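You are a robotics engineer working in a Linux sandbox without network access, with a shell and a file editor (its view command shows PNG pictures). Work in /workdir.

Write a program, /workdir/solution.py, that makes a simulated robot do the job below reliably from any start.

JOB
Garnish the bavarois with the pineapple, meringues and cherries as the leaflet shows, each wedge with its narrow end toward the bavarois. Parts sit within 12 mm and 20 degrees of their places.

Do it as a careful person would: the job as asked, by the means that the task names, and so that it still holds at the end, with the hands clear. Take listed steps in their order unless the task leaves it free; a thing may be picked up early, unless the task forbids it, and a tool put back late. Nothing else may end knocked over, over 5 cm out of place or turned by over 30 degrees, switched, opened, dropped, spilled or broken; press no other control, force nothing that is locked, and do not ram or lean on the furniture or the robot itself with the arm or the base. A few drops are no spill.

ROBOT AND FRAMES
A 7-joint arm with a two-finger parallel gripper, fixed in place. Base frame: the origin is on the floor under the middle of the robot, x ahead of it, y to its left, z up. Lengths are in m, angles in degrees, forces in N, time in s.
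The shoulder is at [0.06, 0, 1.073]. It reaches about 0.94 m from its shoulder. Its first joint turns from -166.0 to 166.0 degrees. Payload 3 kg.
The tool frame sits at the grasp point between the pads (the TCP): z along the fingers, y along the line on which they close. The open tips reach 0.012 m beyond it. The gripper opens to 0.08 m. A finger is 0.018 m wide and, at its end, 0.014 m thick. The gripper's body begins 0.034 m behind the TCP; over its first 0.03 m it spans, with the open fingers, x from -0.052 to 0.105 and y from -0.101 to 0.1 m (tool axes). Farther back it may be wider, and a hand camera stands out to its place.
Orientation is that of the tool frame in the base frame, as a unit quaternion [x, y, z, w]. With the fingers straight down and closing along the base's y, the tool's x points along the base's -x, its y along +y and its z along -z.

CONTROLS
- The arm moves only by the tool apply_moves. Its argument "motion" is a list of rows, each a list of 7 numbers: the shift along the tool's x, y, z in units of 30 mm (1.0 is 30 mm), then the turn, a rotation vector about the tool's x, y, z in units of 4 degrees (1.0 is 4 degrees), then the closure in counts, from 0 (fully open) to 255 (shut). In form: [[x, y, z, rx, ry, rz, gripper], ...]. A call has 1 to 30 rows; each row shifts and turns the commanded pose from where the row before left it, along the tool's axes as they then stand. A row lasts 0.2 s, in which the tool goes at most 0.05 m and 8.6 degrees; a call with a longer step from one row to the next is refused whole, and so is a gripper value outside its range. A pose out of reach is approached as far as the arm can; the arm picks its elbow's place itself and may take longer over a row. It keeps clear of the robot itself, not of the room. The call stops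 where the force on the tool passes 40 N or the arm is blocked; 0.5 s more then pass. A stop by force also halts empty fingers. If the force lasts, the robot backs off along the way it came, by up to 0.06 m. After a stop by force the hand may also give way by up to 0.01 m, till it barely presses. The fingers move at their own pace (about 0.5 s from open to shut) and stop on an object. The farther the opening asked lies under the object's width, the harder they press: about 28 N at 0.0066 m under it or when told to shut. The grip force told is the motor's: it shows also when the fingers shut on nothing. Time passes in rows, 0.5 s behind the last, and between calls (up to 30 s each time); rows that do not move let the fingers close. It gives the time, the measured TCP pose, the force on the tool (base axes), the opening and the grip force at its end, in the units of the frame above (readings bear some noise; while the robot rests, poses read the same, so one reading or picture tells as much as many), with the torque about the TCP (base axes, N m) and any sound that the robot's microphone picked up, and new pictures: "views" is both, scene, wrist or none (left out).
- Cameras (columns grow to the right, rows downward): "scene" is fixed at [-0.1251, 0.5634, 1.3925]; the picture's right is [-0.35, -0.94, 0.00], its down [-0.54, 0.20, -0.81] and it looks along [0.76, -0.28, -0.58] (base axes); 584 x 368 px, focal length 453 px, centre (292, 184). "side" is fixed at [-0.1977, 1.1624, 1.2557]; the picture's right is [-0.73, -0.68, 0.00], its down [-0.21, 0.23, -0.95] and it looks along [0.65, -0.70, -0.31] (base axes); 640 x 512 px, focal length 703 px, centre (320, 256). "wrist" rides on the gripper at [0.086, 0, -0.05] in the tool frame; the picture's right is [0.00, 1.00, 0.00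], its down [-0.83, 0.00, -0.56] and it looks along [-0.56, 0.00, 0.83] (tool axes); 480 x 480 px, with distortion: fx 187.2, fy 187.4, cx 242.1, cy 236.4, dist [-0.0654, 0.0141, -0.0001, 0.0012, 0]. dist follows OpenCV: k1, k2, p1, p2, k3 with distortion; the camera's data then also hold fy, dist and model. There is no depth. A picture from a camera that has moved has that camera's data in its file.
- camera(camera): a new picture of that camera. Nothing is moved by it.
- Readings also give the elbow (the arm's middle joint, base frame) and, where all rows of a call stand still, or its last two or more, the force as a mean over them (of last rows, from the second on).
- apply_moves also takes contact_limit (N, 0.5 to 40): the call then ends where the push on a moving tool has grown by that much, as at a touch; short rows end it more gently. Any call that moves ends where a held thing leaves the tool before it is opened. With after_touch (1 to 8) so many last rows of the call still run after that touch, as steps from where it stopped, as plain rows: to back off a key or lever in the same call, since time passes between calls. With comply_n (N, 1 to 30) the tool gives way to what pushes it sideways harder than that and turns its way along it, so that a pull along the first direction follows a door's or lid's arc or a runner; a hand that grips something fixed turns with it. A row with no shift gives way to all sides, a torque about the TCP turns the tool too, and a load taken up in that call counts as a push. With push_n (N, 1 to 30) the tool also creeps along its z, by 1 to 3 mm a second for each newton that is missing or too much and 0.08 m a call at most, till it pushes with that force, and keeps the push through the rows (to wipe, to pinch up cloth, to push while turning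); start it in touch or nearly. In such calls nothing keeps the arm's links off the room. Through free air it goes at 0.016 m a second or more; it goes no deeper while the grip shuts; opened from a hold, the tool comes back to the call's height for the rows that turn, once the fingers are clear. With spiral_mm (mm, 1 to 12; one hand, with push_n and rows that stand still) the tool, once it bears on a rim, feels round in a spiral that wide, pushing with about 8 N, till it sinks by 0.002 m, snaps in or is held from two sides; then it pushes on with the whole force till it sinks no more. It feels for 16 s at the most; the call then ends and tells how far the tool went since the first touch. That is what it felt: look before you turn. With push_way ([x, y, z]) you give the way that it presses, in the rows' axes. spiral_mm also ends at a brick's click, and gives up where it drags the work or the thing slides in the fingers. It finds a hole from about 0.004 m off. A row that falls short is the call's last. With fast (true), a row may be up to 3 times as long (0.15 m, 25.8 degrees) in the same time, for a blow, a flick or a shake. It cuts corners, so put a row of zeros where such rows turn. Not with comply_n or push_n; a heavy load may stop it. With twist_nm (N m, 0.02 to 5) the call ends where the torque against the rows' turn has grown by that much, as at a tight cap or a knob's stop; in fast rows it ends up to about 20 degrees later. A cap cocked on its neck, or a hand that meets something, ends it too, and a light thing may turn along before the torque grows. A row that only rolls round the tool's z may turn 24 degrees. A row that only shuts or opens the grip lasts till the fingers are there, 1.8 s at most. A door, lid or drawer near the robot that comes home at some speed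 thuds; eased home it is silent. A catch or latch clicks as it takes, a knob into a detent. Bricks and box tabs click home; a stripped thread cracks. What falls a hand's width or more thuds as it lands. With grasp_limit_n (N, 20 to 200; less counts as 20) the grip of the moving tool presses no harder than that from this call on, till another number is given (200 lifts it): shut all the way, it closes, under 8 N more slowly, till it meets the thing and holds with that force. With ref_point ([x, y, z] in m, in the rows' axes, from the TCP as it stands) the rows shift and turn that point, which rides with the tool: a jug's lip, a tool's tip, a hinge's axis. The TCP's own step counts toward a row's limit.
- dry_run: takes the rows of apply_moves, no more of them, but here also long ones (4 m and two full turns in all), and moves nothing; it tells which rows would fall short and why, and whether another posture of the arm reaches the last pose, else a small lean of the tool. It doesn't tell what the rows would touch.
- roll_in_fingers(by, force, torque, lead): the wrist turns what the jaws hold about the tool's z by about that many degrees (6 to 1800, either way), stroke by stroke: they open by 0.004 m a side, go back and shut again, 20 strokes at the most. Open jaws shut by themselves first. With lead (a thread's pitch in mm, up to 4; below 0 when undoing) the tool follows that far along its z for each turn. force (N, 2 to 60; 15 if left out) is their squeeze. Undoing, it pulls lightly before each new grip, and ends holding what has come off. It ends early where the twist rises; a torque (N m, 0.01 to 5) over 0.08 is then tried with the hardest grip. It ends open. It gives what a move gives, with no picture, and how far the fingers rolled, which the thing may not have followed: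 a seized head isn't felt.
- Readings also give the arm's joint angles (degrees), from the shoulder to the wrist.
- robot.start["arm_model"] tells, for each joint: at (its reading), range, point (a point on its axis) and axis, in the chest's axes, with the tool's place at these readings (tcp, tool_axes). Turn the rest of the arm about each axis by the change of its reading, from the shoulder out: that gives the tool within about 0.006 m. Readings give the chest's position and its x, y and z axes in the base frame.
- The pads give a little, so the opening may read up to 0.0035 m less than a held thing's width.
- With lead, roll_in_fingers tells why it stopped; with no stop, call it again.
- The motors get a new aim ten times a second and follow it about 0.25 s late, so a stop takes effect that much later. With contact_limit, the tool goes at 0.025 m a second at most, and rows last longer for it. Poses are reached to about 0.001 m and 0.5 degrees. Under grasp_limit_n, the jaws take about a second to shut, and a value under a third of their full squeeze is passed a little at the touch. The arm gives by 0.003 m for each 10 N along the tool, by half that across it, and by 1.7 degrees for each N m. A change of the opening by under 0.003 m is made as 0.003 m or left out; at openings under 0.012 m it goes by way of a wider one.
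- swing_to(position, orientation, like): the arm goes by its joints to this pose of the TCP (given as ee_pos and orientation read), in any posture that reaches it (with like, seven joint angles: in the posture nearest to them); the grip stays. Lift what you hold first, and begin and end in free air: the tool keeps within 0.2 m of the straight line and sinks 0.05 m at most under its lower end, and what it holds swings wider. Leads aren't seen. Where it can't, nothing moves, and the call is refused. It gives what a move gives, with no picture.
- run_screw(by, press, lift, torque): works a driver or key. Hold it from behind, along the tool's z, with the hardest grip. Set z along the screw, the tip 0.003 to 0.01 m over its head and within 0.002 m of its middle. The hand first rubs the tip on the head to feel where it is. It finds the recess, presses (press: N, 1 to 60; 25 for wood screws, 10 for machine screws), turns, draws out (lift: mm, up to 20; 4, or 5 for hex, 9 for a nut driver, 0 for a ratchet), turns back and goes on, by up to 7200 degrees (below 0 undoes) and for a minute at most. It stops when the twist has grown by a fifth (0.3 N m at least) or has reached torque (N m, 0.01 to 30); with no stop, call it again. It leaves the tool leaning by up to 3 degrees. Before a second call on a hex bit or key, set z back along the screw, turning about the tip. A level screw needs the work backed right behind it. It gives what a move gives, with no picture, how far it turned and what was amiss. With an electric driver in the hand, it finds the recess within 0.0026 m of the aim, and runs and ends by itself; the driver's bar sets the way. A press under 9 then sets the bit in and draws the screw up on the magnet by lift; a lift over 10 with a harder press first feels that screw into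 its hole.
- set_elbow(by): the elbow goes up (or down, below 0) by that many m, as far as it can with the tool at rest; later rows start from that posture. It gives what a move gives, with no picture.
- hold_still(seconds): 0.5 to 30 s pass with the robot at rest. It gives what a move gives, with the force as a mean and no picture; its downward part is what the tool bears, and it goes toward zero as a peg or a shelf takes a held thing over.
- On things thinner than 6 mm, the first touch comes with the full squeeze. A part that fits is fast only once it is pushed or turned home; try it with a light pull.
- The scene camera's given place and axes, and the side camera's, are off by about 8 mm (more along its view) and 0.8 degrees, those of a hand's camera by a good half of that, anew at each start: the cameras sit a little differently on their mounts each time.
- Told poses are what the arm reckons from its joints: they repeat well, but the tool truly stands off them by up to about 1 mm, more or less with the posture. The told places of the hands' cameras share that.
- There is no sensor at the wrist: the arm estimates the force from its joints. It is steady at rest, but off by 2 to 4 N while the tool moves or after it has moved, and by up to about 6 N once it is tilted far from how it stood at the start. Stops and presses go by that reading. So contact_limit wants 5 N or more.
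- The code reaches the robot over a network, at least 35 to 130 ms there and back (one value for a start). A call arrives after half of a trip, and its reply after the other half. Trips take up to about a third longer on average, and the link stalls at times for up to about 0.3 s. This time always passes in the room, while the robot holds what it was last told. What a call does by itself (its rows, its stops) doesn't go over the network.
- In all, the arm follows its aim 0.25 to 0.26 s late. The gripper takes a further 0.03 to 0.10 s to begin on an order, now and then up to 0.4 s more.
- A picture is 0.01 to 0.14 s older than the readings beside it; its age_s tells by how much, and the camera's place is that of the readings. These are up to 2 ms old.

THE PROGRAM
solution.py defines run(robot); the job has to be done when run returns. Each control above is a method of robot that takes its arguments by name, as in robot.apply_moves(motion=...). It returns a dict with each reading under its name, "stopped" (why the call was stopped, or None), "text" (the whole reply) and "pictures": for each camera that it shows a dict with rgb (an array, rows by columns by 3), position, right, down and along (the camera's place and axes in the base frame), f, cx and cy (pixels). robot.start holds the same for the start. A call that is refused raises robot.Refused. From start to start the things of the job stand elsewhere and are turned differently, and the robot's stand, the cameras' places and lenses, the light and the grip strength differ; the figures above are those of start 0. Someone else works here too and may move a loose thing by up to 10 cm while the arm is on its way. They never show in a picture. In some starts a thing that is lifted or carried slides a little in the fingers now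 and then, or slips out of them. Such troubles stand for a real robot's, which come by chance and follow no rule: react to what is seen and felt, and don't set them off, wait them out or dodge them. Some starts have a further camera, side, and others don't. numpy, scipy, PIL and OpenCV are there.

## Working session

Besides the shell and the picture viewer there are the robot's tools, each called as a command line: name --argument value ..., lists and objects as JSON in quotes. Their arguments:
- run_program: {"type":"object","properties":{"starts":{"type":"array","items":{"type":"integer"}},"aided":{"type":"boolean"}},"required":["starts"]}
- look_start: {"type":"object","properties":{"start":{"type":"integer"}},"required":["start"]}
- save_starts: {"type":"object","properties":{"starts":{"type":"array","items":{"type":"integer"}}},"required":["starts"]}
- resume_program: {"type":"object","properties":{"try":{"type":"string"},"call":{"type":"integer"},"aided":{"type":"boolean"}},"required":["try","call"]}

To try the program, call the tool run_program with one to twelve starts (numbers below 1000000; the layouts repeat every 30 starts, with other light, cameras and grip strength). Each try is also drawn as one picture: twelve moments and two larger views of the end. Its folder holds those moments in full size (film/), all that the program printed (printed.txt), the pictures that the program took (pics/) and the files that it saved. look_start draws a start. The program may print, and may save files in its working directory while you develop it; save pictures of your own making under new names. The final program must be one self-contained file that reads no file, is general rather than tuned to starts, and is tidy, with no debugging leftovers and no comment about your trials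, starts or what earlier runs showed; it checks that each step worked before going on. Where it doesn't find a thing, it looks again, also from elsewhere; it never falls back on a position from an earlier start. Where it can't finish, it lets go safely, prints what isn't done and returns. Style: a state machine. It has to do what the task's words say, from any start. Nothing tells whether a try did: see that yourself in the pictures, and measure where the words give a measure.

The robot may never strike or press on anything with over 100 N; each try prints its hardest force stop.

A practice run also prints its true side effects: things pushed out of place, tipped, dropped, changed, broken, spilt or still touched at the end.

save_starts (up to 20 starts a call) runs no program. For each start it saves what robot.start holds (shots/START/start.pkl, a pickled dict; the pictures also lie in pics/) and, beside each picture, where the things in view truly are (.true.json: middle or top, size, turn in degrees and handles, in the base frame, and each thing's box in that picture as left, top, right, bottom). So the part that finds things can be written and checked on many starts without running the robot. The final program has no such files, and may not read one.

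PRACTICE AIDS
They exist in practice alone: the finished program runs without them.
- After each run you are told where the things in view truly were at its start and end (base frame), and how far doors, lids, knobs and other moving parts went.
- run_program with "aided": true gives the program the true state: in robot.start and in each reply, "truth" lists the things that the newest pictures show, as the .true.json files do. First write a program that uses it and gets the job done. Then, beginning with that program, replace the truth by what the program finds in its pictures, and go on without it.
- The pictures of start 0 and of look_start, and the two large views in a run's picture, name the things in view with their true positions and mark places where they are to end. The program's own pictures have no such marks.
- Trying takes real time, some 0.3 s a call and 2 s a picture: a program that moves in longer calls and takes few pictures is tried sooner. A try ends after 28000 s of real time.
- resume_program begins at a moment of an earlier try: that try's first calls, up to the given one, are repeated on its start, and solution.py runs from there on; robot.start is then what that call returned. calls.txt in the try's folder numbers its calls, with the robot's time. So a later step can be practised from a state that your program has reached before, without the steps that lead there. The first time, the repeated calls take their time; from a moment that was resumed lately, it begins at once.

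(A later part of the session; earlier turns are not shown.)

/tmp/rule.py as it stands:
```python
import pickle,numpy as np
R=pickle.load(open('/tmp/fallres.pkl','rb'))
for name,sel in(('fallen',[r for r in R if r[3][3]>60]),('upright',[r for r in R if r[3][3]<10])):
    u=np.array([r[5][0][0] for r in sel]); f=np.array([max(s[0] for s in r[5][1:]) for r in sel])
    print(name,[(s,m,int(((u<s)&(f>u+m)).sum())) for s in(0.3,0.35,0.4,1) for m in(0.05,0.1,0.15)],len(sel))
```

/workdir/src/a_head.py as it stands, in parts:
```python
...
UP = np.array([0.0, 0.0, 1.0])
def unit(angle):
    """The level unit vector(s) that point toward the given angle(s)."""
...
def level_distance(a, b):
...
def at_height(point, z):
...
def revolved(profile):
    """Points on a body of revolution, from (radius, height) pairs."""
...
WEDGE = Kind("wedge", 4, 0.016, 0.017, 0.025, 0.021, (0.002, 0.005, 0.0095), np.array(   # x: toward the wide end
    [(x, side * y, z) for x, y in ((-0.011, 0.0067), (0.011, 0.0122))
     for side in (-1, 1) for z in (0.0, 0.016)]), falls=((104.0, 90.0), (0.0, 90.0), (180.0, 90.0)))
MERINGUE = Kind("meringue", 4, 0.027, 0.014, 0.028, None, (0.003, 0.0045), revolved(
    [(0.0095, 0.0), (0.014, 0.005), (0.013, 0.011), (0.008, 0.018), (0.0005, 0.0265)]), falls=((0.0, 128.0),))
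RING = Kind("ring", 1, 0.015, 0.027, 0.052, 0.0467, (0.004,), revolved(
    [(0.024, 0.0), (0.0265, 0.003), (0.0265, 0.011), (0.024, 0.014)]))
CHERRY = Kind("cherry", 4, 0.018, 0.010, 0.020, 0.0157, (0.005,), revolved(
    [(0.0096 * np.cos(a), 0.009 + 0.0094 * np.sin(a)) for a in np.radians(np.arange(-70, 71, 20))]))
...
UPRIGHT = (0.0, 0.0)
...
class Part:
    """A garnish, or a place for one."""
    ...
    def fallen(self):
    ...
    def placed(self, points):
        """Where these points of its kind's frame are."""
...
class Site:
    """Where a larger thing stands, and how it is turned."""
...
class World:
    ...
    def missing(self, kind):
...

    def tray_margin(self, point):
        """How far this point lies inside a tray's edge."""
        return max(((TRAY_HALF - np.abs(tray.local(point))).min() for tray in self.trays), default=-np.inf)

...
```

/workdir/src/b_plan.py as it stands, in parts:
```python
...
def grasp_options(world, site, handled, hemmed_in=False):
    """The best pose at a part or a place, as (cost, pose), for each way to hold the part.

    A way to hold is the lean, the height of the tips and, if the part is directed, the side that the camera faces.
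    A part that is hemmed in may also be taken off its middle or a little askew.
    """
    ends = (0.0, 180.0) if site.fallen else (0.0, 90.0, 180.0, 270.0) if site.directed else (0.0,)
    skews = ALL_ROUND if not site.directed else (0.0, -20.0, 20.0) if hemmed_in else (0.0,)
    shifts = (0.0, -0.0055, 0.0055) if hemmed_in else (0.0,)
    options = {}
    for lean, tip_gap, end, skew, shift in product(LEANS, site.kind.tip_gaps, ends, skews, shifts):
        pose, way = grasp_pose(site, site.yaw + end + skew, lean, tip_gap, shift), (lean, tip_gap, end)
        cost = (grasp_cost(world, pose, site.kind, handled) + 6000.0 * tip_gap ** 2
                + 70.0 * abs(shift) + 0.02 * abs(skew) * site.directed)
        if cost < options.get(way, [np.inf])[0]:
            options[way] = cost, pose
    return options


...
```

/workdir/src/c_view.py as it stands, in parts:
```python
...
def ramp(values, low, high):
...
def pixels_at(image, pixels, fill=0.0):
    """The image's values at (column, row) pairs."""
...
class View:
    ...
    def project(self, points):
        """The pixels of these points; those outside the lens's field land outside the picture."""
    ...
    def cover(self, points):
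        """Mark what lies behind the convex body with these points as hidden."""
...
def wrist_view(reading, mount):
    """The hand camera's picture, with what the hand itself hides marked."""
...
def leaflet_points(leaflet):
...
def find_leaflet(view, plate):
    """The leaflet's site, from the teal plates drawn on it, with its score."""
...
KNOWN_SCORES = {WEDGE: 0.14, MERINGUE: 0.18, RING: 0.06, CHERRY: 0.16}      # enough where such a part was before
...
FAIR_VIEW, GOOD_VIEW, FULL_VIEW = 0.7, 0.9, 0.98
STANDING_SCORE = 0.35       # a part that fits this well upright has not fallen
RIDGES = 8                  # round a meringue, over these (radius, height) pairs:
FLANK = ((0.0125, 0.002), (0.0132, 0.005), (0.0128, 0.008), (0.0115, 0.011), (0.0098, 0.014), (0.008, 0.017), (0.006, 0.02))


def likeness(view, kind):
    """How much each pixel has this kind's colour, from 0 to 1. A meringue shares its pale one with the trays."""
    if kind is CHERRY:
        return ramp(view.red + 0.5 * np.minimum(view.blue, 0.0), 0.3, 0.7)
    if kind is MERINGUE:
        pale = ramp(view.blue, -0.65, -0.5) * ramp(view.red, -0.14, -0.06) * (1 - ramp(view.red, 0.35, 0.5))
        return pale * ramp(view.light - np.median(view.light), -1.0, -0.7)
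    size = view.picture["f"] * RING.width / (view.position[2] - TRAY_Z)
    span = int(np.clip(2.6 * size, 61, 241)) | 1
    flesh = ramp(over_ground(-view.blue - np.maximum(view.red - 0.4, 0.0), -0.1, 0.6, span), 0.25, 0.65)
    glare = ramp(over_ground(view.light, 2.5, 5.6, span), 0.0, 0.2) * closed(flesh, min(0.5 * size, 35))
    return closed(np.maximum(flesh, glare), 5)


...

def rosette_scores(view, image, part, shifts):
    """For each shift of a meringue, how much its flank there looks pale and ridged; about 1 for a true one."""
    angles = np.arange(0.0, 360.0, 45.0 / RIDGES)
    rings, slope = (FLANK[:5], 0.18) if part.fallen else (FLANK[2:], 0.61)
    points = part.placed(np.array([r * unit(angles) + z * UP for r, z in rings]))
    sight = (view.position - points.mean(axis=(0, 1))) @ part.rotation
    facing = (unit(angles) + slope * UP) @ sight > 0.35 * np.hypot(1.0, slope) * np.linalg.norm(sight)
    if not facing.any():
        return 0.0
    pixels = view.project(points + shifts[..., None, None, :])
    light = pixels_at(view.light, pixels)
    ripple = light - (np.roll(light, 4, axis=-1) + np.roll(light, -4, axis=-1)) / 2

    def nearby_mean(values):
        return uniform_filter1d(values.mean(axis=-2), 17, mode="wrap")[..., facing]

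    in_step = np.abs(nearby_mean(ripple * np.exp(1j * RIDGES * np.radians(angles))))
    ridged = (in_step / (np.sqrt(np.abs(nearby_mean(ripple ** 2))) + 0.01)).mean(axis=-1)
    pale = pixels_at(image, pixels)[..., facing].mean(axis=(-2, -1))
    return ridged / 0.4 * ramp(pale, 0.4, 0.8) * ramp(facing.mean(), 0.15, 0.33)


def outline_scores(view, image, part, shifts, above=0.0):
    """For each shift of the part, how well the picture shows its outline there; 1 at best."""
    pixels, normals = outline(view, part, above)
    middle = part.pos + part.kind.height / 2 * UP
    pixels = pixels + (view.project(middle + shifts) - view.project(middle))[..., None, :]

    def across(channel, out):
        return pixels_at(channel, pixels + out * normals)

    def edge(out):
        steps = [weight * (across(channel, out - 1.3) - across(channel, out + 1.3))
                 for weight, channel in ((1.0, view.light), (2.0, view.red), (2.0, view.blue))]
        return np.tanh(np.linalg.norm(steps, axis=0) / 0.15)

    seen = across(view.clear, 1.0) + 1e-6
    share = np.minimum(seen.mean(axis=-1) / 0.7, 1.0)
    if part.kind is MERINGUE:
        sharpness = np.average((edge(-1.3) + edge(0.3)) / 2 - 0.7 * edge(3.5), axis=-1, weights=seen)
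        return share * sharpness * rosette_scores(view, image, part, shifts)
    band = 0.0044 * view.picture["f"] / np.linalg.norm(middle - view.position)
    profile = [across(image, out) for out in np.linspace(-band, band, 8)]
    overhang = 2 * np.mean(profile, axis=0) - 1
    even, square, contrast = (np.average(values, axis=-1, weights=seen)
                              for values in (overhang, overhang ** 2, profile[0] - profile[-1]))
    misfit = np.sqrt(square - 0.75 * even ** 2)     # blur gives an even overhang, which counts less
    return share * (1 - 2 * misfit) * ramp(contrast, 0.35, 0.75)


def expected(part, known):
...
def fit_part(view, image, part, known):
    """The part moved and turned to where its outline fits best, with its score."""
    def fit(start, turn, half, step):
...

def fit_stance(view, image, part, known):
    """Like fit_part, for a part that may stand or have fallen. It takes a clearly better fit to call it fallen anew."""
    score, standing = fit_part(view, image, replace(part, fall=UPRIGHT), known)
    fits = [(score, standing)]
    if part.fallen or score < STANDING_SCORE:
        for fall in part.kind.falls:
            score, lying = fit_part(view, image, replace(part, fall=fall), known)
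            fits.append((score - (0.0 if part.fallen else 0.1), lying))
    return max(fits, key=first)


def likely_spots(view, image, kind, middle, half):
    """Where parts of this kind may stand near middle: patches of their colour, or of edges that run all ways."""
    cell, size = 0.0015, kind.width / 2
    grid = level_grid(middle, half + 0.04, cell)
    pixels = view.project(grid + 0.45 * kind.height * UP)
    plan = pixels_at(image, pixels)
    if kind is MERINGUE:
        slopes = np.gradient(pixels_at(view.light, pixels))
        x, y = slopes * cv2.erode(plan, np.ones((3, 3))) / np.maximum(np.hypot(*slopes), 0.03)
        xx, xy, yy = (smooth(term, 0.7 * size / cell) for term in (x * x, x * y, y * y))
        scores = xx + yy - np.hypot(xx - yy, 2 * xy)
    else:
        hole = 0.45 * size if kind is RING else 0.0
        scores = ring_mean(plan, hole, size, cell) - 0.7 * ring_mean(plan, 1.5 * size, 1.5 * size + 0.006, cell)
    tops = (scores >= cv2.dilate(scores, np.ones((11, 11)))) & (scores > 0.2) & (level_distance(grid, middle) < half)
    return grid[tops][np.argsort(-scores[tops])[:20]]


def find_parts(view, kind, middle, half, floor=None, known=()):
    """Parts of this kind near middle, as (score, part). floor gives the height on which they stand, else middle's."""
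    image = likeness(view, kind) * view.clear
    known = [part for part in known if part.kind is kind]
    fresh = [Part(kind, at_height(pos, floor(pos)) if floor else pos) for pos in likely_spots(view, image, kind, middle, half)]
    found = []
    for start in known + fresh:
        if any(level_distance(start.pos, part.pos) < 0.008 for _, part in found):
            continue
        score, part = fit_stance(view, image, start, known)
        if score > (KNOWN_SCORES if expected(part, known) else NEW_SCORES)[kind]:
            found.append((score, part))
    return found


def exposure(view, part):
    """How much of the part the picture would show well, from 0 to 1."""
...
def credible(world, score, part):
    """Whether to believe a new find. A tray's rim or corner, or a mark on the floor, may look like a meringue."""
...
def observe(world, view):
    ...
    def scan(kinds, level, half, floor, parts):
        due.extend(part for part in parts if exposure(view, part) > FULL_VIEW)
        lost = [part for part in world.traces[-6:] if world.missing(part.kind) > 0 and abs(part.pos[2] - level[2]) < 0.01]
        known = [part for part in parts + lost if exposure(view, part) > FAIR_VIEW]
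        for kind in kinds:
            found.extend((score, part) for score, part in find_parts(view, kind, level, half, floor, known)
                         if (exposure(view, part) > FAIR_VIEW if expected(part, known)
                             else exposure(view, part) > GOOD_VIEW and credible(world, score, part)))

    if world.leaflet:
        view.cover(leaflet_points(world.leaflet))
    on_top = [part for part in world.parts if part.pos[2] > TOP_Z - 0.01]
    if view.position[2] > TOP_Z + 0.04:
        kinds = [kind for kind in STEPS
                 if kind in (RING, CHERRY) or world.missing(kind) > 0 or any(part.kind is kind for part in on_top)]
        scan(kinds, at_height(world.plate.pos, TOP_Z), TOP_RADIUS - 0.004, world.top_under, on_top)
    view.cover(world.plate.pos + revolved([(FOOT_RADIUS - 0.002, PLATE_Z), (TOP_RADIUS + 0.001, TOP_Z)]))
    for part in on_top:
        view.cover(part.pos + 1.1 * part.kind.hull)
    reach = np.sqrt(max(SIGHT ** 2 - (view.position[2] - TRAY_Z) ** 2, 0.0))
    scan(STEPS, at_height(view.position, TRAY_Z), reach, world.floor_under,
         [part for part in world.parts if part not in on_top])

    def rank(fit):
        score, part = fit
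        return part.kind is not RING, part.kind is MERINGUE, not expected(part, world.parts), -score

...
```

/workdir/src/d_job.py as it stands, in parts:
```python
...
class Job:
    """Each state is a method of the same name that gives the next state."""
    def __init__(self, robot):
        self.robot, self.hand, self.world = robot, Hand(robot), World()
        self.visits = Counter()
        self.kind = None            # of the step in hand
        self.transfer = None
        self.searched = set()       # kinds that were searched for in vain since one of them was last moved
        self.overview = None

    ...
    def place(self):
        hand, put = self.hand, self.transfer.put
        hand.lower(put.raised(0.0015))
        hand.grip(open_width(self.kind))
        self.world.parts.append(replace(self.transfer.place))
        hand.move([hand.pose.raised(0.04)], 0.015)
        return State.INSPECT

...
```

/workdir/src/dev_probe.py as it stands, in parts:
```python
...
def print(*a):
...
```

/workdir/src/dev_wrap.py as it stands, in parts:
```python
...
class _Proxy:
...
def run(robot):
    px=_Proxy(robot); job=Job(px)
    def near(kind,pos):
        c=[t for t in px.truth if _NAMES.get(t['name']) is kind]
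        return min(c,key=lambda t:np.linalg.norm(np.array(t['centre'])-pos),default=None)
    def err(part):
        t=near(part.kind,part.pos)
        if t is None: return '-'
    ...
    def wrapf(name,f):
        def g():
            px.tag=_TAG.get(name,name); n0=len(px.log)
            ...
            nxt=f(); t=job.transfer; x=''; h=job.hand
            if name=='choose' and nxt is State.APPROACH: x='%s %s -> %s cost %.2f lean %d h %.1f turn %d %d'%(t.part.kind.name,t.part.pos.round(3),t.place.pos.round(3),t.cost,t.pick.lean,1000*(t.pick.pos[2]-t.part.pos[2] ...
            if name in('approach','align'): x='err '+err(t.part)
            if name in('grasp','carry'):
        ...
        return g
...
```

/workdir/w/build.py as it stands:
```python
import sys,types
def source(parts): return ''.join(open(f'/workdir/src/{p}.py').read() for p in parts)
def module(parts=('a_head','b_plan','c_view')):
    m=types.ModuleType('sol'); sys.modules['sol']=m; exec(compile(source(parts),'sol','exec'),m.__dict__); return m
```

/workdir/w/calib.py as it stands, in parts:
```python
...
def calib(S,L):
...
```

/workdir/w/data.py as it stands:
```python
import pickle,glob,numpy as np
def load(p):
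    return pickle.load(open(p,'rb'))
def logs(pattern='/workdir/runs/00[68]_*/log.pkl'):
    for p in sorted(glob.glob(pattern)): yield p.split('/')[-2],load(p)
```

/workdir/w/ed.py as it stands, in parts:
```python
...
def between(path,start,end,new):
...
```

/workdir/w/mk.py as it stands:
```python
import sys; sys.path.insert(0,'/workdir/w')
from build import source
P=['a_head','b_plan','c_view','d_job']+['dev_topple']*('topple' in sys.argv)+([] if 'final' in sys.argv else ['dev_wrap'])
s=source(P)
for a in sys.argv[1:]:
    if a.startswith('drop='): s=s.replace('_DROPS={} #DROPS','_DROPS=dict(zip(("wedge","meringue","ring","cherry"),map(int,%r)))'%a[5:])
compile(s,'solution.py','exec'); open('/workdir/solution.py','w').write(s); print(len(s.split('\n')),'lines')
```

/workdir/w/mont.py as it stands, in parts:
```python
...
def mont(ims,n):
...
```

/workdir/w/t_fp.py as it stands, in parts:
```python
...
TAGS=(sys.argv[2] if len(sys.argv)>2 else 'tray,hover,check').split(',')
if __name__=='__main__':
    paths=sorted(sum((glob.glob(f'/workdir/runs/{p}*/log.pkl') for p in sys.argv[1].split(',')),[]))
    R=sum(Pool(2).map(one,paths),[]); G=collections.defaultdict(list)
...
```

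View /tmp/m.png

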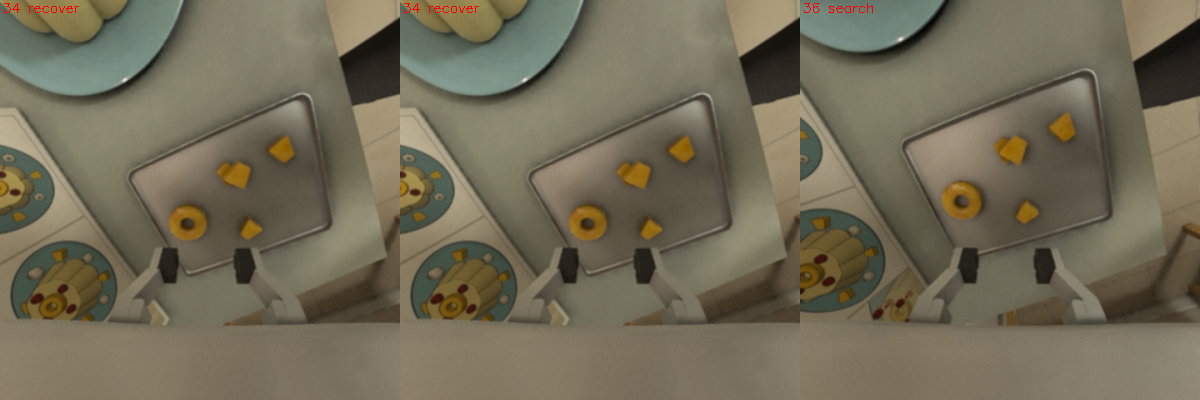

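```bash
cd /workdir && cat > /tmp/e5.py <<'E'
import sys; sys.path.insert(0,'/workdir/w'); from ed import *
sub(A,'''    def tray_margin(self, point):''','''    def lost(self, kind):
        """Whether a part of this kind has gone missing, and so may lie anywhere and anyhow."""
        return self.missing(kind) > 0 and any(trace.kind is kind for trace in self.traces)

    def tray_margin(self, point):''')
sub(C,"def find_parts(view, kind, middle, half, floor=None, known=()):","def find_parts(view, kind, middle, half, floor=None, known=(), lost=False):")
sub(C,"        score, part = fit_stance(view, image, start, known)\n","        score, part = (fit_stance if lost or start in known else fit_part)(view, image, start, known)\n")
between(C,"        lost = [part for part in world.traces[-6:]","    if world.leaflet:\n        view.cover(leaflet_points(world.leaflet))\n    on_top",'''        traces = [part for part in world.traces[-6:] if world.lost(part.kind) and abs(part.pos[2] - level[2]) < 0.01]
        known = [part for part in parts + traces if exposure(view, part) > FAIR_VIEW]
        for kind in kinds:
            enough = FAIR_VIEW if world.lost(kind) else GOOD_VIEW
            found.extend((score, part) for score, part in find_parts(view, kind, level, half, floor, known, world.lost(kind))
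                         if (exposure(view, part) > FAIR_VIEW if expected(part, known)
                             else exposure(view, part) > enough and credible(world, score, part)))

''')
sub(C,"if kind in (RING, CHERRY) or world.missing(kind) > 0 or any(","if kind in (RING, CHERRY) or world.lost(kind) or any(")
sub(C,"view.cover(part.pos + 1.1 * part.kind.hull)","view.cover(part.placed(1.1 * part.kind.hull))")
sub('/workdir/src/dev_wrap.py',"    px=_Proxy(robot); job=Job(px)\n","""    px=_Proxy(robot); job=Job(px)
    if robot.start['clock']>5:
        job.world.traces+=[Part(k,np.array([0.0,0.0,0.0])) for k in (WEDGE,MERINGUE)]
        px.start={**robot.start,'pictures':robot.camera(camera='scene')['pictures']}
""")
sub('/workdir/src/dev_wrap.py',"x='%s %s -> %s cost %.2f lean %d h %.1f turn %d %d'%(t.part.kind.name,t.part.pos.round(3),t.place.pos.round(3),t.cost,t.pick.lean,","x='%s %s -> %s cost %.2f lean %s h %.1f turn %d %d'%(t.part.kind.name+' FALLEN %d'%t.part.yaw*t.part.fallen,t.part.pos.round(3),t.place.pos.round(3),t.cost,'%d'%t.pick.lean+'/%d'%t.put.lean*bool(t.put.lean!=t.pick.lean),")
E
python3 /tmp/e5.py; python3 w/mk.py; tail -3 runs/033_start0/calls.txt | cut -c1-150; tail -1 runs/033_start2/calls.txt | cut -c1-100; for s in 7 11 19; do tail -1 runs/033_start$s/calls.txt | cut -c1-100; done
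```

```text
1494 lines
187 320.0 s camera
188 326.5 s apply_moves
189 327.3 s apply_moves
210 365.5 s apply_moves
174 306.5 s apply_moves
200 322.4 s apply_moves
185 303.0 s apply_moves
```

resume_program --try "033_start0" --call 189 --aided true

```text
start 0: the program ran to its end; ended at 1335 s after 411 calls; force stops 0; side effects: none; picture: runs/034_start0/film.png
truly, at the start (base frame, m): pineapple ring middle [0.448, 0.523, 0.751], turned -28.0 degrees; pineapple wedge middle [0.418, 0.369, 0.752], turned -8.0 degrees; meringue middle [0.921, 0.074, 0.757], turned -35.0 degrees; cocktail cherry middle [0.853, -0.024, 0.753], turned -35.0 degrees; pineapple wedge middle [0.338, 0.411, 0.752], turned 72.0 degrees; meringue middle [0.848, 0.125, 0.757], turned -35.0 degrees; cocktail cherry middle [0.779, 0.028, 0.753], turned -35.0 degrees; pineapple wedge middle [0.451, 0.433, 0.752], turned 177.0 degrees; meringue middle [0.886, 0.023, 0.757], turned -35.0 degrees; cocktail cherry middle [0.823, -0.067, 0.753], turned -35.0 degrees; pineapple wedge middle [0.372, 0.475, 0.752], turned -88.0 degrees; meringue middle [0.812, 0.075, 0.757], turned -35.0 degrees; cocktail cherry middle [0.749, -0.016, 0.753], turned -35.0 degrees; bavarois middle [0.624, 0.249, 0.779], turned -45.0 degrees
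truly, at the end (base frame, m): pineapple ring middle [0.623, 0.249, 0.825], turned -58.0 degrees; pineapple wedge middle [0.693, 0.318, 0.756], turned 45.0 degrees; meringue middle [0.884, 0.116, 0.754], turned -157.0 degrees; cocktail cherry middle [0.624, 0.292, 0.822], turned 41.0 degrees; pineapple wedge middle [0.555, 0.18, 0.756], turned -138.0 degrees; meringue middle [0.625, 0.152, 0.761], turned 14.0 degrees; cocktail cherry middle [0.666, 0.25, 0.822], turned -66.0 degrees; pineapple wedge middle [0.556, 0.318, 0.756], turned 136.0 degrees; meringue middle [0.623, 0.345, 0.761], turned -122.0 degrees; cocktail cherry middle [0.624, 0.207, 0.822], turned 13.0 degrees; pineapple wedge middle [0.693, 0.18, 0.756], turned -45.0 degrees; meringue middle [0.793, 0.095, 0.754], turned 137.0 degrees; cocktail cherry middle [0.583, 0.25, 0.822], turned -76.0 degrees; bavarois middle [0.624, 0.249, 0.779], turned -45.0 degrees; leaflet middle [0.745, 0.59, 0.873], turned -63.0 degrees; baking tray middle [0.413, 0.456, 0.746], turned -28.0 degrees
Not done; still to be placed: 2 of 4 (meringue).
```

```bash
cd /workdir && grep -v "> align \|> grasp \|> place \|place   > " runs/034_start0/dev.txt | cut -c1-165 | head -70
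```

```text
  330    1 find_pla> measure_ 
  350    3 measure_> find_tra mount [-1.8  1.5 -5.7] [-0.04  0.16  0.14]
  371   12 find_tra> choose    n 4314
  371   21 choose  > approach wedge FALLEN 153 [0.335 0.415 0.744] -> [0.834 0.032 0.744] cost 1.94 lean 50/-30 h 24.1 turn 96 50
  398   25 grasp   > carry    open 24.5/15.8 rel [-5.6  0.2 10.2] tilt 90
  412   33 inspect > choose   placed [2.6 5. ] y-127 tilt180 n 4314
  412   35 choose  > approach wedge FALLEN 147 [0.418 0.38  0.744] -> [0.341 0.417 0.744] cost 1.93 lean 50/-30 h 24.1 turn 99 94
  437   39 grasp   > carry    open 25.1/16.9 rel [-6.3  0.7 11.8] tilt 90
  449   47 inspect > choose   placed [-8.2  4. ] y-106 tilt180 n 4314
  449   50 choose  > approach wedge FALLEN 155 [0.367 0.481 0.744] -> [0.373 0.479 0.744] cost 1.91 lean 50/-30 h 24.1 turn 97 63
  471   54 grasp   > carry    open 25.1/16.0 rel [-6.9  0.2 11.4] tilt 90
  483   62 inspect > choose   placed [-4.   7.6] y16 tilt180 n 4314
  483   65 choose  > approach wedge FALLEN 102 [0.452 0.441 0.744] -> [0.421 0.376 0.744] cost 2.28 lean 0 h 14.0 turn 54 56
  510   69 grasp   > carry    open 24.5/13.2 rel [ 2.6 -0.3 -0.5] tilt 90
  518   77 inspect > choose   placed [ 0.6 -2.1] y180 tilt90 n 4314
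  518   79 choose  > approach wedge FALLEN 102 [0.421 0.374 0.744] -> [0.453 0.439 0.744] cost 1.90 lean 50/-30 h 24.1 turn 56 124
  542   83 grasp   > carry    open 22.0/5.4 rel [-5.1  0.9  9.6] tilt 90
  554   91 inspect > choose   placed [-6.2  2.5] y173 tilt180 n 4314
  554   94 choose  > approach wedge [0.447 0.441 0.744] -> [0.554 0.318 0.748] cost 0.40 lean 20 h 16.4 turn 125 102
  573   98 grasp   > carry    open 24.5/15.6 rel [-0.5 -0.4 10. ] tilt 180
  582  106 inspect > choose   placed [ 1.8 -0.5] y1 tilt180 n 4314
  582  108 choose  > approach wedge [0.367 0.488 0.744] -> [0.693 0.18  0.748] cost 0.41 lean 20 h 16.4 turn -40 -60
  601  112 grasp   > carry    open 23.9/13.4 rel [-2.3  0.5  9.6] tilt 180
  612  120 inspect > choose   placed [-0.2 -0.2] y-0 tilt180 n 4314
  612  122 choose  > approach wedge [0.837 0.037 0.744] -> [0.555 0.18  0.748] cost 0.87 lean -20 h 19.4 turn 50 25
  632  126 grasp   > carry    open 23.9/12.2 rel [ 2.2 -0.3 12.1] tilt 179
  643  134 inspect > choose   placed [0.4 0.1] y-3 tilt180 n 4314
  643  136 choose  > approach wedge [0.333 0.421 0.744] -> [0.693 0.319 0.748] cost 1.73 lean 15 h 15.9 turn 198 18
  663  141 grasp   > carry    open 23.9/12.5 rel [-1.3 -0.2  7.7] tilt 180
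  678  150 inspect > choose   placed [ 0.2 -0.8] y-0 tilt180 n 4314
  678  153 choose  > search   
  729  153 search  > choose    n 4414
  729  169 choose  > approach meringue FALLEN 24 [0.831 0.105 0.744] -> [0.421 0.376 0.744] cost 2.90 lean 0 h 15.0 turn -3 22
  746  169 approach> choose   err [-3.1 -3. ] tilt119 n 4414
  746  171 choose  > approach meringue [0.868 0.08  0.744] -> [0.623 0.347 0.748] cost 1.30 lean 15 h 16.9 turn 181 58
  782  175 grasp   > carry    open 27.0/1.5 rel [1.9 0.  3.9] tilt 0
  792  194 inspect > choose   placed [-0.4 -2.3] n 4314
  792  196 choose  > search   
  800  196 search  > choose    n 4414
  800  198 choose  > approach meringue FALLEN -96 [0.833 0.106 0.744] -> [0.421 0.376 0.744] cost 3.77 lean 0 h 15.0 turn 55 -97
  820  198 approach> choose   err [-3.1 -3. ] tilt119 n 4314
  820  200 choose  > search   
  826  200 search  > choose    n 4414
  826  202 choose  > approach meringue FALLEN -135 [0.833 0.106 0.744] -> [ 0.795 -0.026  0.744] cost 3.96 lean 7 h 16.0 turn 197 136
  839  202 approach> choose   err [-3.5 -3.4] tilt119 n 4414
  839  204 choose  > approach meringue FALLEN 15 [0.833 0.106 0.744] -> [0.815 0.003 0.744] cost 3.73 lean 0 h 15.0 turn 7 149
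  852  204 approach> choose   err [-2.6 -3. ] tilt119 n 4414
  852  207 choose  > approach meringue FALLEN -129 [0.833 0.107 0.744] -> [0.815 0.003 0.744] cost 4.54 lean 0 h 15.0 turn 42 -39
  876  211 grasp   > carry    open 27.6/1.6 rel [7.7 0.4 4.3] tilt 119
  891  226 inspect > choose   placed [-7.6  6.9] tilt131 n 4414
  891  229 choose  > approach meringue FALLEN 136 [0.809 0.007 0.744] -> [0.891 0.035 0.744] cost 2.48 lean -30/50 h 19.4 turn -44 177
  920  233 grasp   > carry    open 27.3/5.2 rel [9.  1.4 5. ] tilt 129
  935  245 inspect > choose   placed [-9.3  2.7] n 4414
  935  247 choose  > approach meringue FALLEN -22 [0.883 0.106 0.744] -> [0.421 0.376 0.744] cost 4.16 lean 35 h 19.5 turn 170 -68
  946  247 approach> choose   err [ 1.2 10.5] tilt119 n 4414
  946  249 choose  > approach meringue [0.881 0.038 0.744] -> [0.624 0.151 0.748] cost 0.56 lean 25 h 17.7 turn 162 -104
  970  253 grasp   > carry    open 26.7/1.4 rel [ 1.1 -0.8  5. ] tilt 0
  987  271 inspect > choose   placed [1.  0.7] n 4414
  987  273 choose  > search   
 1187  273 search  > choose    n 4414
 1187  336 choose  > approach wedge FALLEN -44 [0.693 0.179 0.748] -> [0.854 0.061 0.744] cost 1.65 lean 50/-30 h 19.6 turn -59 48
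 1200  336 approach> choose   err [-0.1  0.5] y-1 tilt180 n 4414
 1200  339 choose  > approach ring [0.447 0.523 0.744] -> [0.624 0.249 0.818] cost 0.19 lean 0 h 16.0 turn 21 21
 1219  344 grasp   > carry    open 49.3/11.1 rel [1.1 0.4 8.8] tilt 0
 1228  352 inspect > choose   placed [-0.7 -0.3] n 4414
 1228  354 choose  > approach cherry [0.777 0.028 0.744] -> [0.666 0.249 0.816] cost 0.36 lean 0 h 17.0 turn 27 -22
 1245  358 grasp   > carry    open 18.0/9.5 rel [0.6 0.6 7.4] tilt 5
 1255  366 inspect > choose   placed [0.3 0.5] n 4414
 1255  369 choose  > approach cherry [ 0.749 -0.016  0.744] -> [0.582 0.249 0.816] cost 0.38 lean 0 h 17.0 turn 46 -25
 1271  373 grasp   > carry    open 18.0/9.3 rel [0.6 0.4 7.1] tilt 5
```

```bash
cd /workdir && python3 w/show2.py $(for i in 167 169 196 198 200 202 204 207 209; do echo 034_start0:$i:0.83,0.103,0.754; done) $(for i in 245 247 273 276 279 ; do echo 034_start0:$i:0.884,0.116,0.754; done) 034_start0:279:0.793,0.095,0.754
```

```text
(no output)
```

View /tmp/m.png

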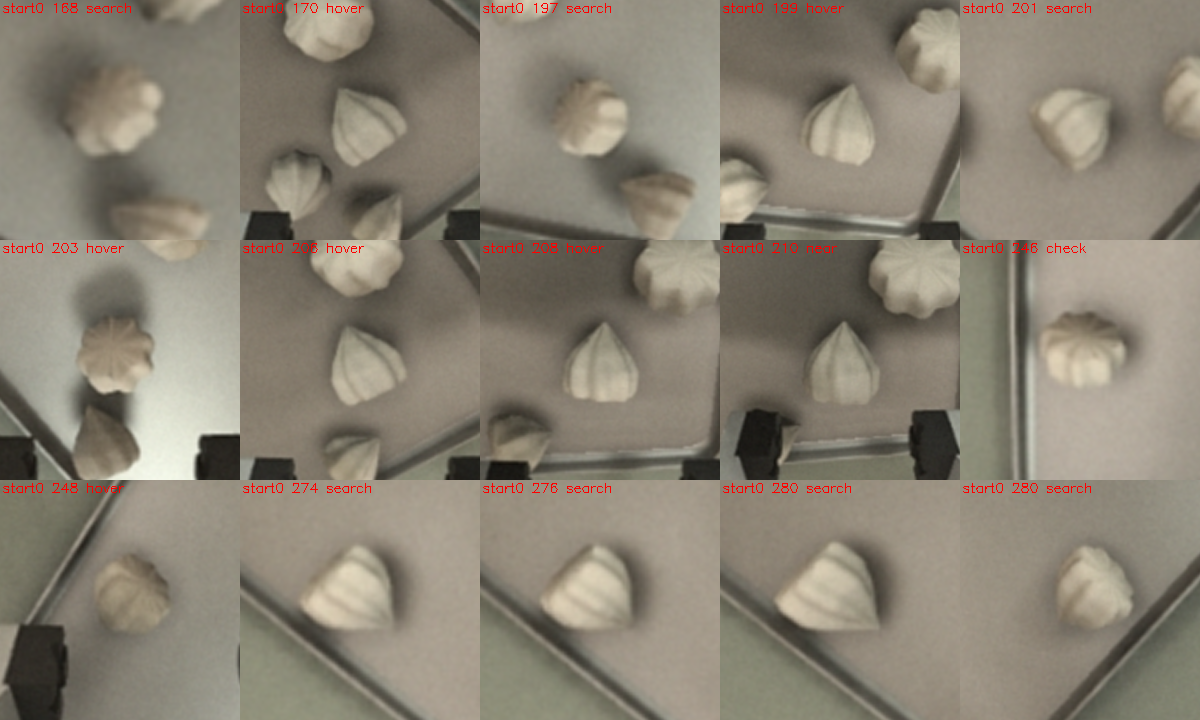

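```bash
cd /workdir && cat > /tmp/e6.py <<'E'
import sys; sys.path.insert(0,'/workdir/w'); from ed import *
between(C,"def rosette_scores","def outline_scores",'''def flank_in_view(view, part):
    """For each of the angles round a meringue, whether its flank there faces the camera."""
    slope = 0.18 if part.fallen else 0.61
    sight = (view.position - part.pos - 0.014 * UP) @ part.rotation
    return (unit(FLANK_ANGLES) + slope * UP) @ sight > 0.35 * np.hypot(1.0, slope) * np.linalg.norm(sight)


def rosette_scores(view, image, part, shifts):
    """For each shift of a meringue, how much its flank there looks pale and ridged; about 1 for a true one."""
    facing = flank_in_view(view, part)
    if facing.sum() < 8:
        return 0.0
    rings = FLANK_RINGS[:5] if part.fallen else FLANK_RINGS[2:]
    points = part.placed(np.array([r * unit(FLANK_ANGLES) + z * UP for r, z in rings]))
    pixels = view.project(points + shifts[..., None, None, :])
    light = pixels_at(view.light, pixels)
    ripple = light - (np.roll(light, 4, axis=-1) + np.roll(light, -4, axis=-1)) / 2

    def nearby_mean(values):
        return uniform_filter1d(values.mean(axis=-2), 17, mode="wrap")[..., facing]

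    in_step = np.abs(nearby_mean(ripple * np.exp(1j * RIDGES * np.radians(FLANK_ANGLES))))
    ridged = (in_step / (np.sqrt(np.abs(nearby_mean(ripple ** 2))) + 0.01)).mean(axis=-1)
    pale = pixels_at(image, pixels)[..., facing].mean(axis=(-2, -1))
    return ridged / 0.4 * ramp(pale, 0.4, 0.8)


''')
between(C,"RIDGES = 8 ","\n\n\ndef likeness",'''RIDGES = 8                  # round a meringue
FLANK_ANGLES = np.arange(0.0, 360.0, 45.0 / RIDGES)
FLANK_RINGS = ((0.0125, 0.002), (0.0132, 0.005), (0.0128, 0.008), (0.0115, 0.011),     # radius and height
               (0.0098, 0.014), (0.008, 0.017), (0.006, 0.02))''')
between(C,"def fit_stance","def likely_spots",'''def fit_stance(view, image, part, known):
    """Like fit_part, for a part that may stand or have fallen. It takes a clearly better fit to call it fallen anew."""
    standing = fit_part(view, image, replace(part, fall=UPRIGHT), known)
    if not part.kind.falls or (standing[0] > STANDING_SCORE and not part.fallen):
        return standing
    score, lying = max((fit_part(view, image, replace(part, fall=fall), known) for fall in part.kind.falls), key=first)
    if not part.fallen:
        if part.kind is MERINGUE:   # seen foot on, it looks like a standing one
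            score *= ramp(flank_in_view(view, lying).mean(), 0.15, 0.33)
        score -= 0.08
    return max(standing, (score, lying), key=first)


''')
sub(B,"(0.0, -20.0, 20.0) if hemmed_in","(0.0, -20.0, 20.0, -40.0, 40.0) if hemmed_in")
E
python3 /tmp/e6.py; cat > w/t_fall2.py <<'E'
# all meringue finds with lost=True: true fallen / true upright / false
import sys,os,time; sys.path.insert(0,'/workdir/w')
from data import *; from build import *; from mont import mont; from calib import calib
import pickle,cv2,collections
from multiprocessing import Pool
cv2.setNumThreads(1); S=module(); K={'meringue':S.MERINGUE,'wedge':S.WEDGE}[sys.argv[2]]
def one(path):
    L=load(path); mount,site,e=calib(S,L); W=S.World(plate=site); ov=next(r for t,r in L if t=='overview' and r.get('pictures')); W.leaflet=S.find_leaflet(S.wrist_view(ov,mount),site)[1]; tr={}; out=[]
    for t,r in L:
        for th in r.get('truth',[]):
            if 'tray' in th['name']: tr.setdefault(tuple(np.round(th['centre'][:2],1)),th)
    W.trays=[S.Site(S.at_height(th['centre'],S.TRAY_Z),th['yaw']) for th in tr.values()]
    for i,(t,r) in [(i,x) for i,x in enumerate(L) if x[1].get('pictures') and x[0] in('data','search','recover','tray')][::int(sys.argv[3])]:
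        v=S.wrist_view(r,mount); v.cover(S.leaflet_points(W.leaflet)); v.cover(site.pos+S.revolved([(S.FOOT_RADIUS-0.002,S.PLATE_Z),(S.TOP_RADIUS+0.001,S.TOP_Z)]))
        reach=np.sqrt(max(S.SIGHT**2-(v.position[2]-S.TRAY_Z)**2,0)); F=[(s,p) for s,p in S.find_parts(v,K,S.at_height(v.position,S.TRAY_Z),reach,W.floor_under,(),True) if S.exposure(v,p)>S.FAIR_VIEW]
        T=[x for x in r['truth'] if x['name'].endswith(K.name)]; ring=[x for x in r['truth'] if x['name'].endswith(' ring')]
        for s,p in F:
            x=min(T,key=lambda x:np.hypot(*(p.pos-x['centre'])[:2]),default=None); d=np.hypot(*(p.pos-x['centre'])[:2]) if x else 1
            if d>0.02 and any(np.hypot(*(p.pos-x['centre'])[:2])<0.027 for x in ring): continue
            u,w=np.clip(v.project(p.pos+0.01*S.UP).astype(int),40,440); im=cv2.resize(v.picture['rgb'][w-40:w+40,u-40:u+40],None,fx=1.5,fy=1.5); cv2.putText(im,'%s %d %.2f %s'%(path[-13:-8],i,s,'F'*p.fallen),(2,10),0,0.36,(255,0,0))
            out.append((('false' if d>0.02 else 'lying' if x.get('tilt',0)>60 else 'standing')+('/F' if p.fallen else '/U')+('' if S.credible(W,s,p) else ' incredible'),s,im))
        for x in T:
            p=S.Part(K,S.at_height(x['centre'],0.744))
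            if x.get('tilt',0)>60 and S.exposure(v,p)>0.98 and not any(S.level_distance(p.pos,q.pos)<0.02 for _,q in F): out.append(('lying/miss',0,None))
    return out
if __name__=='__main__':
    R=sum(Pool(2).map(one,sorted(sum((glob.glob(f'/workdir/runs/{p}*/log.pkl') for p in sys.argv[1].split(',')),[])),1),[]); G=collections.defaultdict(list)
    for r in R: G[r[0]].append(r[1])
    for k in sorted(G): print(k,len(G[k]),np.percentile(G[k],[0,25,50,75,100]).round(2))
    F=sorted([r for r in R if r[0] in('false/F','false/U','standing/F')],key=lambda r:-r[1])[:30]
    if F: cv2.imwrite('/tmp/m.png',mont([r[2] for r in F],10)[...,::-1])
E
time python3 w/t_fall2.py 033_start0,033_start11,033_start19,033_start7,032_start6,032_start8 meringue 3
```

```text
false/F 3 [0.19 0.24 0.28 0.29 0.3 ]
false/F incredible 59 [0.19 0.21 0.22 0.24 0.29]
false/U 2 [0.2  0.2  0.21 0.22 0.23]
false/U incredible 77 [0.19 0.2  0.21 0.23 0.28]
lying/F 16 [0.21 0.3  0.32 0.37 0.49]
lying/F incredible 2 [0.23 0.24 0.25 0.26 0.28]
lying/U 18 [0.2  0.2  0.22 0.24 0.3 ]
lying/U incredible 2 [0.2 0.2 0.2 0.2 0.2]
lying/miss 10 [0. 0. 0. 0. 0.]
standing/U 91 [0.24 0.42 0.47 0.58 0.69]
standing/U incredible 3 [0.2  0.21 0.21 0.24 0.27]
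real	3m19.989s
user	6m5.510s
sys	0m3.984s
```

View /tmp/m.png

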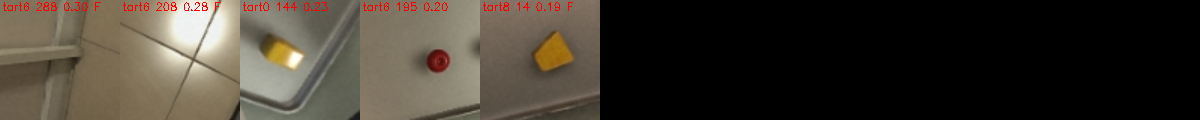

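```bash
cd /workdir && cat > /tmp/e7.py <<'E'
import sys; sys.path.insert(0,'/workdir/w'); from ed import *
between(C,"def flank_in_view","    pixels = view.project(points + shifts",'''def rosette_scores(view, image, part, shifts):
    """For each shift of a meringue, how much its flank there looks pale and ridged; about 1 for a true one."""
    angles = np.arange(0.0, 360.0, 45.0 / RIDGES)
    rings, slope = (FLANK[:5], 0.18) if part.fallen else (FLANK[2:], 0.61)
    sight = (view.position - part.pos - 0.014 * UP) @ part.rotation
    facing = (unit(angles) + slope * UP) @ sight > 0.35 * np.hypot(1.0, slope) * np.linalg.norm(sight)
    if facing.sum() < 8:
        return 0.0
    points = part.placed(np.array([r * unit(angles) + z * UP for r, z in rings]))
''')
sub(C,"np.radians(FLANK_ANGLES)","np.radians(angles)")
between(C,"STANDING_SCORE = ","\n\n\ndef likeness",'''STANDING_SCORES = {WEDGE: 0.5, MERINGUE: 0.33}      # a part that fits so well upright has not fallen
RIDGES = 8                  # round a meringue
FLANK = ((0.0125, 0.002), (0.0132, 0.005), (0.0128, 0.008), (0.0115, 0.011),    # its radius and height
         (0.0098, 0.014), (0.008, 0.017), (0.006, 0.02))''')
between(C,"def fit_stance","def likely_spots",'''def fit_stance(view, image, part, known):
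    """Like fit_part, for a part that may have fallen. It is taken to stand unless it clearly fits better lying."""
    kind = part.kind
    score, standing = fit_part(view, image, replace(part, fall=UPRIGHT), known)
    if not kind.falls or score > (KNOWN_SCORES if expected(standing, known) else STANDING_SCORES)[kind]:
        return score, standing
    better, lying = max((fit_part(view, image, replace(part, fall=fall), known) for fall in kind.falls), key=first)
    return max((score, standing), (better - 0.1, lying), key=first)


''')
sub(D,"self.world.parts.append(replace(self.transfer.place))","self.world.parts.append(replace(self.transfer.place, fall=self.transfer.part.fall))     # till it is seen")
E
python3 /tmp/e7.py; time python3 w/t_fall2.py 033_start0,033_start11,033_start19,033_start7,032_start6,032_start8 meringue 3
```

```text
false/F 57 [0.19 0.22 0.27 0.29 0.37]
false/F incredible 113 [0.19 0.2  0.22 0.24 0.32]
false/U 2 [0.2  0.2  0.21 0.22 0.23]
false/U incredible 57 [0.19 0.2  0.21 0.23 0.27]
lying/F 31 [0.2  0.25 0.31 0.38 0.53]
lying/F incredible 2 [0.26 0.26 0.27 0.27 0.28]
lying/U 11 [0.2  0.21 0.24 0.26 0.35]
lying/miss 5 [0. 0. 0. 0. 0.]
standing/F 1 [0.35 0.35 0.35 0.35 0.35]
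standing/U 90 [0.24 0.42 0.47 0.58 0.69]
standing/U incredible 2 [0.21 0.22 0.24 0.25 0.27]
real	2m59.886s
user	5m30.866s
sys	0m3.745s
```

View /tmp/m.png

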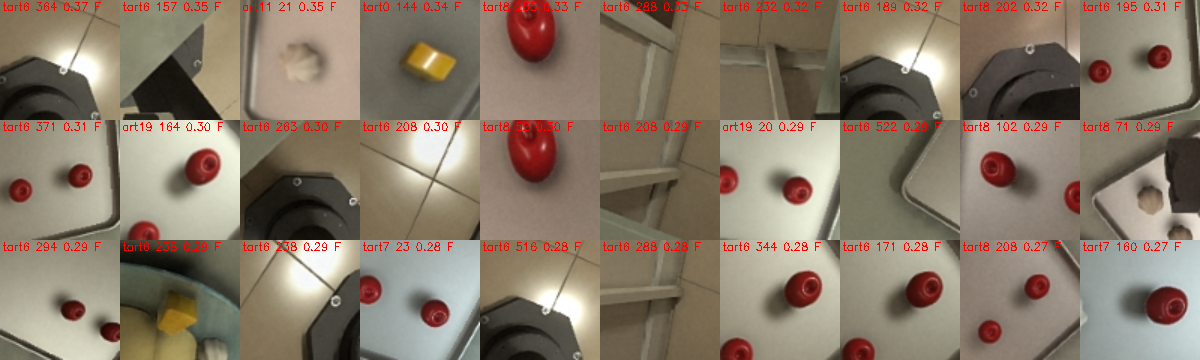

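```bash
cd /workdir && cat > /tmp/e8.py <<'E'
import sys; sys.path.insert(0,'/workdir/w'); from ed import *
between(C,"def rosette_scores","def outline_scores",'''def rosette_scores(view, image, part, shifts):
    """For each shift of a meringue, how much its surface there looks pale and ridged; about 1 for a true one."""
    angles = np.arange(0.0, 360.0, 45.0 / RIDGES)
    sight = (view.position - part.pos - 0.014 * UP) @ part.rotation
    ridged, pale = [], []
    for (out, up), rings in (BULGE, FOOT) if part.fallen else (CONE,):
        facing = (out * unit(angles) + up * UP) @ sight > 0.35 * np.linalg.norm(sight)
        points = part.placed(np.array([r * unit(angles) + z * UP for r, z in rings]))
        pixels = view.project(points + shifts[..., None, None, :])
        light = pixels_at(view.light, pixels)
        ripple = light - (np.roll(light, 4, axis=-1) + np.roll(light, -4, axis=-1)) / 2
        in_step, power = (np.abs(uniform_filter1d(values.mean(axis=-2), 17, mode="wrap"))
                          for values in (ripple * np.exp(1j * RIDGES * np.radians(angles)), ripple ** 2))
        ridged.append((in_step / (np.sqrt(power) + 0.01))[..., facing])
        pale.append(pixels_at(image, pixels).mean(axis=-2)[..., facing])
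    ridged, pale = (values.sum(axis=-1) / max(values.shape[-1], 8) for values in (np.dstack(ridged), np.dstack(pale)))
    return ridged / 0.4 * ramp(pale, 0.4, 0.8)


''')
between(C,"RIDGES = 8 ","\n\n\ndef likeness",'''RIDGES = 8                  # round a meringue
# Bands of its surface: how far they face outward and upward, and rings on them as (radius, height).
CONE = (0.85, 0.52), ((0.0128, 0.008), (0.0115, 0.011), (0.0098, 0.014), (0.008, 0.017), (0.006, 0.02))
BULGE = (0.98, 0.18), ((0.0125, 0.002), (0.0132, 0.005), (0.0128, 0.008), (0.0115, 0.011), (0.0098, 0.014))
FOOT = (0.0, -0.5), ((0.0105, 0.0), (0.0085, 0.0), (0.0065, 0.0))''')
E
python3 /tmp/e8.py; echo > /tmp/v0.py; python3 w/t_fall.py /tmp/v0.py meringue | cut -c1-120; python3 /tmp/rule.py
```

```text
fallen 153 
  up   [0.1  0.12 0.16 0.2  0.24 0.31 0.4 ] 
  fall [0.26 0.33 0.39 0.45 0.5  0.58 0.64] 
  diff [0.08 0.12 0.19 0.24 0.28 0.36 0.44]
upright 185 
  up   [0.25 0.33 0.41 0.48 0.56 0.63 0.68] 
  fall [0.17 0.24 0.3  0.33 0.37 0.43 0.49] 
  diff [-0.35 -0.29 -0.21 -0.15 -0.09  0.02  0.08]
0 119 off [-4.3 -1.1] mad [0.8 1. ] 6 2 2 9 10 0 -22 -6
0 119 off [-4.2 -1.1] mad [1.1 0.3] 0 7 11 1 -2 5 4 -10 -8
0 119 off [-5.1  2. ] mad [0.3 0.6] -15 2 -1 -10 1 -5 15 15
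11 119 off [-4.7  0.7] mad [0.5 0.4] -2 -3 0 5 -3 -4 -5 0 19 0 -6
11 119 off [-4.8 -1.9] mad [0.5 0.5] 19 3 3 0 7 -4 -7 -14 -1
11 131 off [-4.  -1.3] mad [0.2 0.6] -13 0 2 3 5 5 6 -10 -14 12 -7
11 119 off [-4.1  0.7] mad [0.3 0.2] -13 0 -3 0 0 2 22 -4 6
19 119 off [-5.9 -0. ] mad [0.9 0.2] 0 2 4 -3 1 0 -2 0 0 -8
19 131 off [-4.9 -1. ] mad [0.3 0.6] 16 1 -2 4 -5 -6 0 -5 -1 -9
19 131 off [-3.5 -2.1] mad [0.5 0.6] 14 2 -101 17 -4 -1 -2 15 15 -21 17 -11
2 119 off [-4.8  1.1] mad [0.3 0.3] -1 -1 0 4
2 131 off [-4.3  1.4] mad [0.3 0.5] 0 -6 0 -8 8 13 -7 13 0 -10 -7
2 131 off [-4.4  1.7] mad [0.5 0.6] -13 -3 -10 -11 2 2 2 12 29
7 119 off [-5.9  0.5] mad [0.6 0.2] 9 0 -9 0 -4 6 2 -7
7 131 off [-4.   1.7] mad [0.5 0.6] 2 -3 0 0 -1 0 -4 5 13
7 131 off [-4.3 -0.6] mad [0.3 0.6] -5 15 -2 -5 -1 0 -14 18 -11 0 5
60s
fallen [(0.3, 0.05, 142), (0.3, 0.1, 142), (0.3, 0.15, 124), (0.35, 0.05, 148), (0.35, 0.1, 147), (0.35, 0.15, 127), (0.4, 0.05, 152), (0.4, 0.1, 151), (0.4, 0.15, 128), (1, 0.05, 153), (1, 0.1, 152), (1, 0.15, 128)] 153
upright [(0.3, 0.05, 2), (0.3, 0.1, 0), (0.3, 0.15, 0), (0.35, 0.05, 5), (0.35, 0.1, 0), (0.35, 0.15, 0), (0.4, 0.05, 6), (0.4, 0.1, 0), (0.4, 0.15, 0), (1, 0.05, 6), (1, 0.1, 0), (1, 0.15, 0)] 185
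```

```bash
cd /workdir && sed -i 's/STANDING_SCORES = {WEDGE: 0.5, MERINGUE: 0.33}/STANDING_SCORES = {WEDGE: 0.5, MERINGUE: 0.4} /' src/c_view.py; time python3 w/t_fall2.py 033_start0,033_start11,033_start19,033_start7,032_start6,032_start8 meringue 3
```

```text
false/F 12 [0.19 0.21 0.26 0.29 0.33]
false/F incredible 88 [0.19 0.21 0.22 0.24 0.29]
false/U 2 [0.2  0.2  0.21 0.22 0.23]
false/U incredible 68 [0.19 0.2  0.21 0.23 0.27]
lying/F 29 [0.22 0.29 0.34 0.38 0.53]
lying/F incredible 1 [0.26 0.26 0.26 0.26 0.26]
lying/U 12 [0.2  0.21 0.22 0.24 0.3 ]
lying/miss 6 [0. 0. 0. 0. 0.]
standing/U 91 [0.24 0.42 0.47 0.58 0.69]
standing/U incredible 3 [0.2  0.21 0.21 0.24 0.27]
real	4m2.538s
user	7m28.674s
sys	0m3.142s
```

View /tmp/m.png

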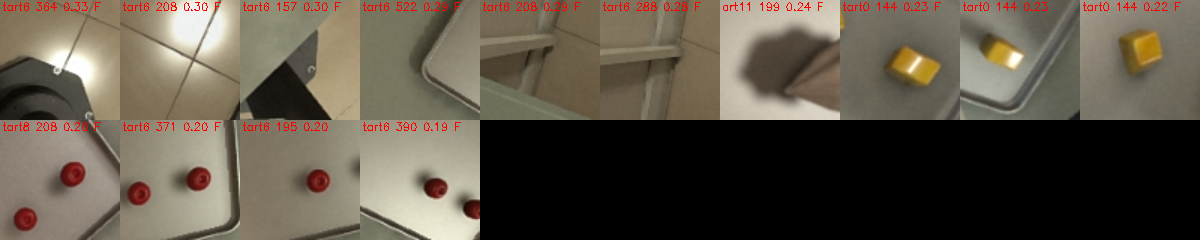

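```bash
cd /workdir && cat > /tmp/e9.py <<'E'
import sys; sys.path.insert(0,'/workdir/w'); from ed import *
between(C,"    rough = sorted((fit(part, turn, 0.0075","    return max((fit(guess",'''    half, step, turn_step = (0.0075, 0.00125, 10.0) if part.kind is WEDGE else (0.0135, 0.0015, 20.0)
    rough = sorted((fit(part, turn, half, step) for turn in np.arange(0.0, 360.0, turn_step)), key=merit, reverse=True)
''')
E
python3 /tmp/e9.py; python3 w/mk.py; time python3 w/t_fall2.py 033_start0,033_start11,033_start19,033_start7 meringue 3
```

```text
1494 lines
false/F 5 [0.2  0.21 0.22 0.23 0.3 ]
false/F incredible 27 [0.19 0.2  0.21 0.22 0.27]
false/U incredible 11 [0.19 0.2  0.22 0.23 0.27]
lying/F 45 [0.23 0.29 0.33 0.38 0.53]
lying/F incredible 2 [0.25 0.25 0.25 0.25 0.25]
lying/U 1 [0.2 0.2 0.2 0.2 0.2]
lying/miss 3 [0. 0. 0. 0. 0.]
standing/U 29 [0.24 0.41 0.44 0.51 0.61]
real	1m49.936s
user	3m28.860s
sys	0m2.046s
```

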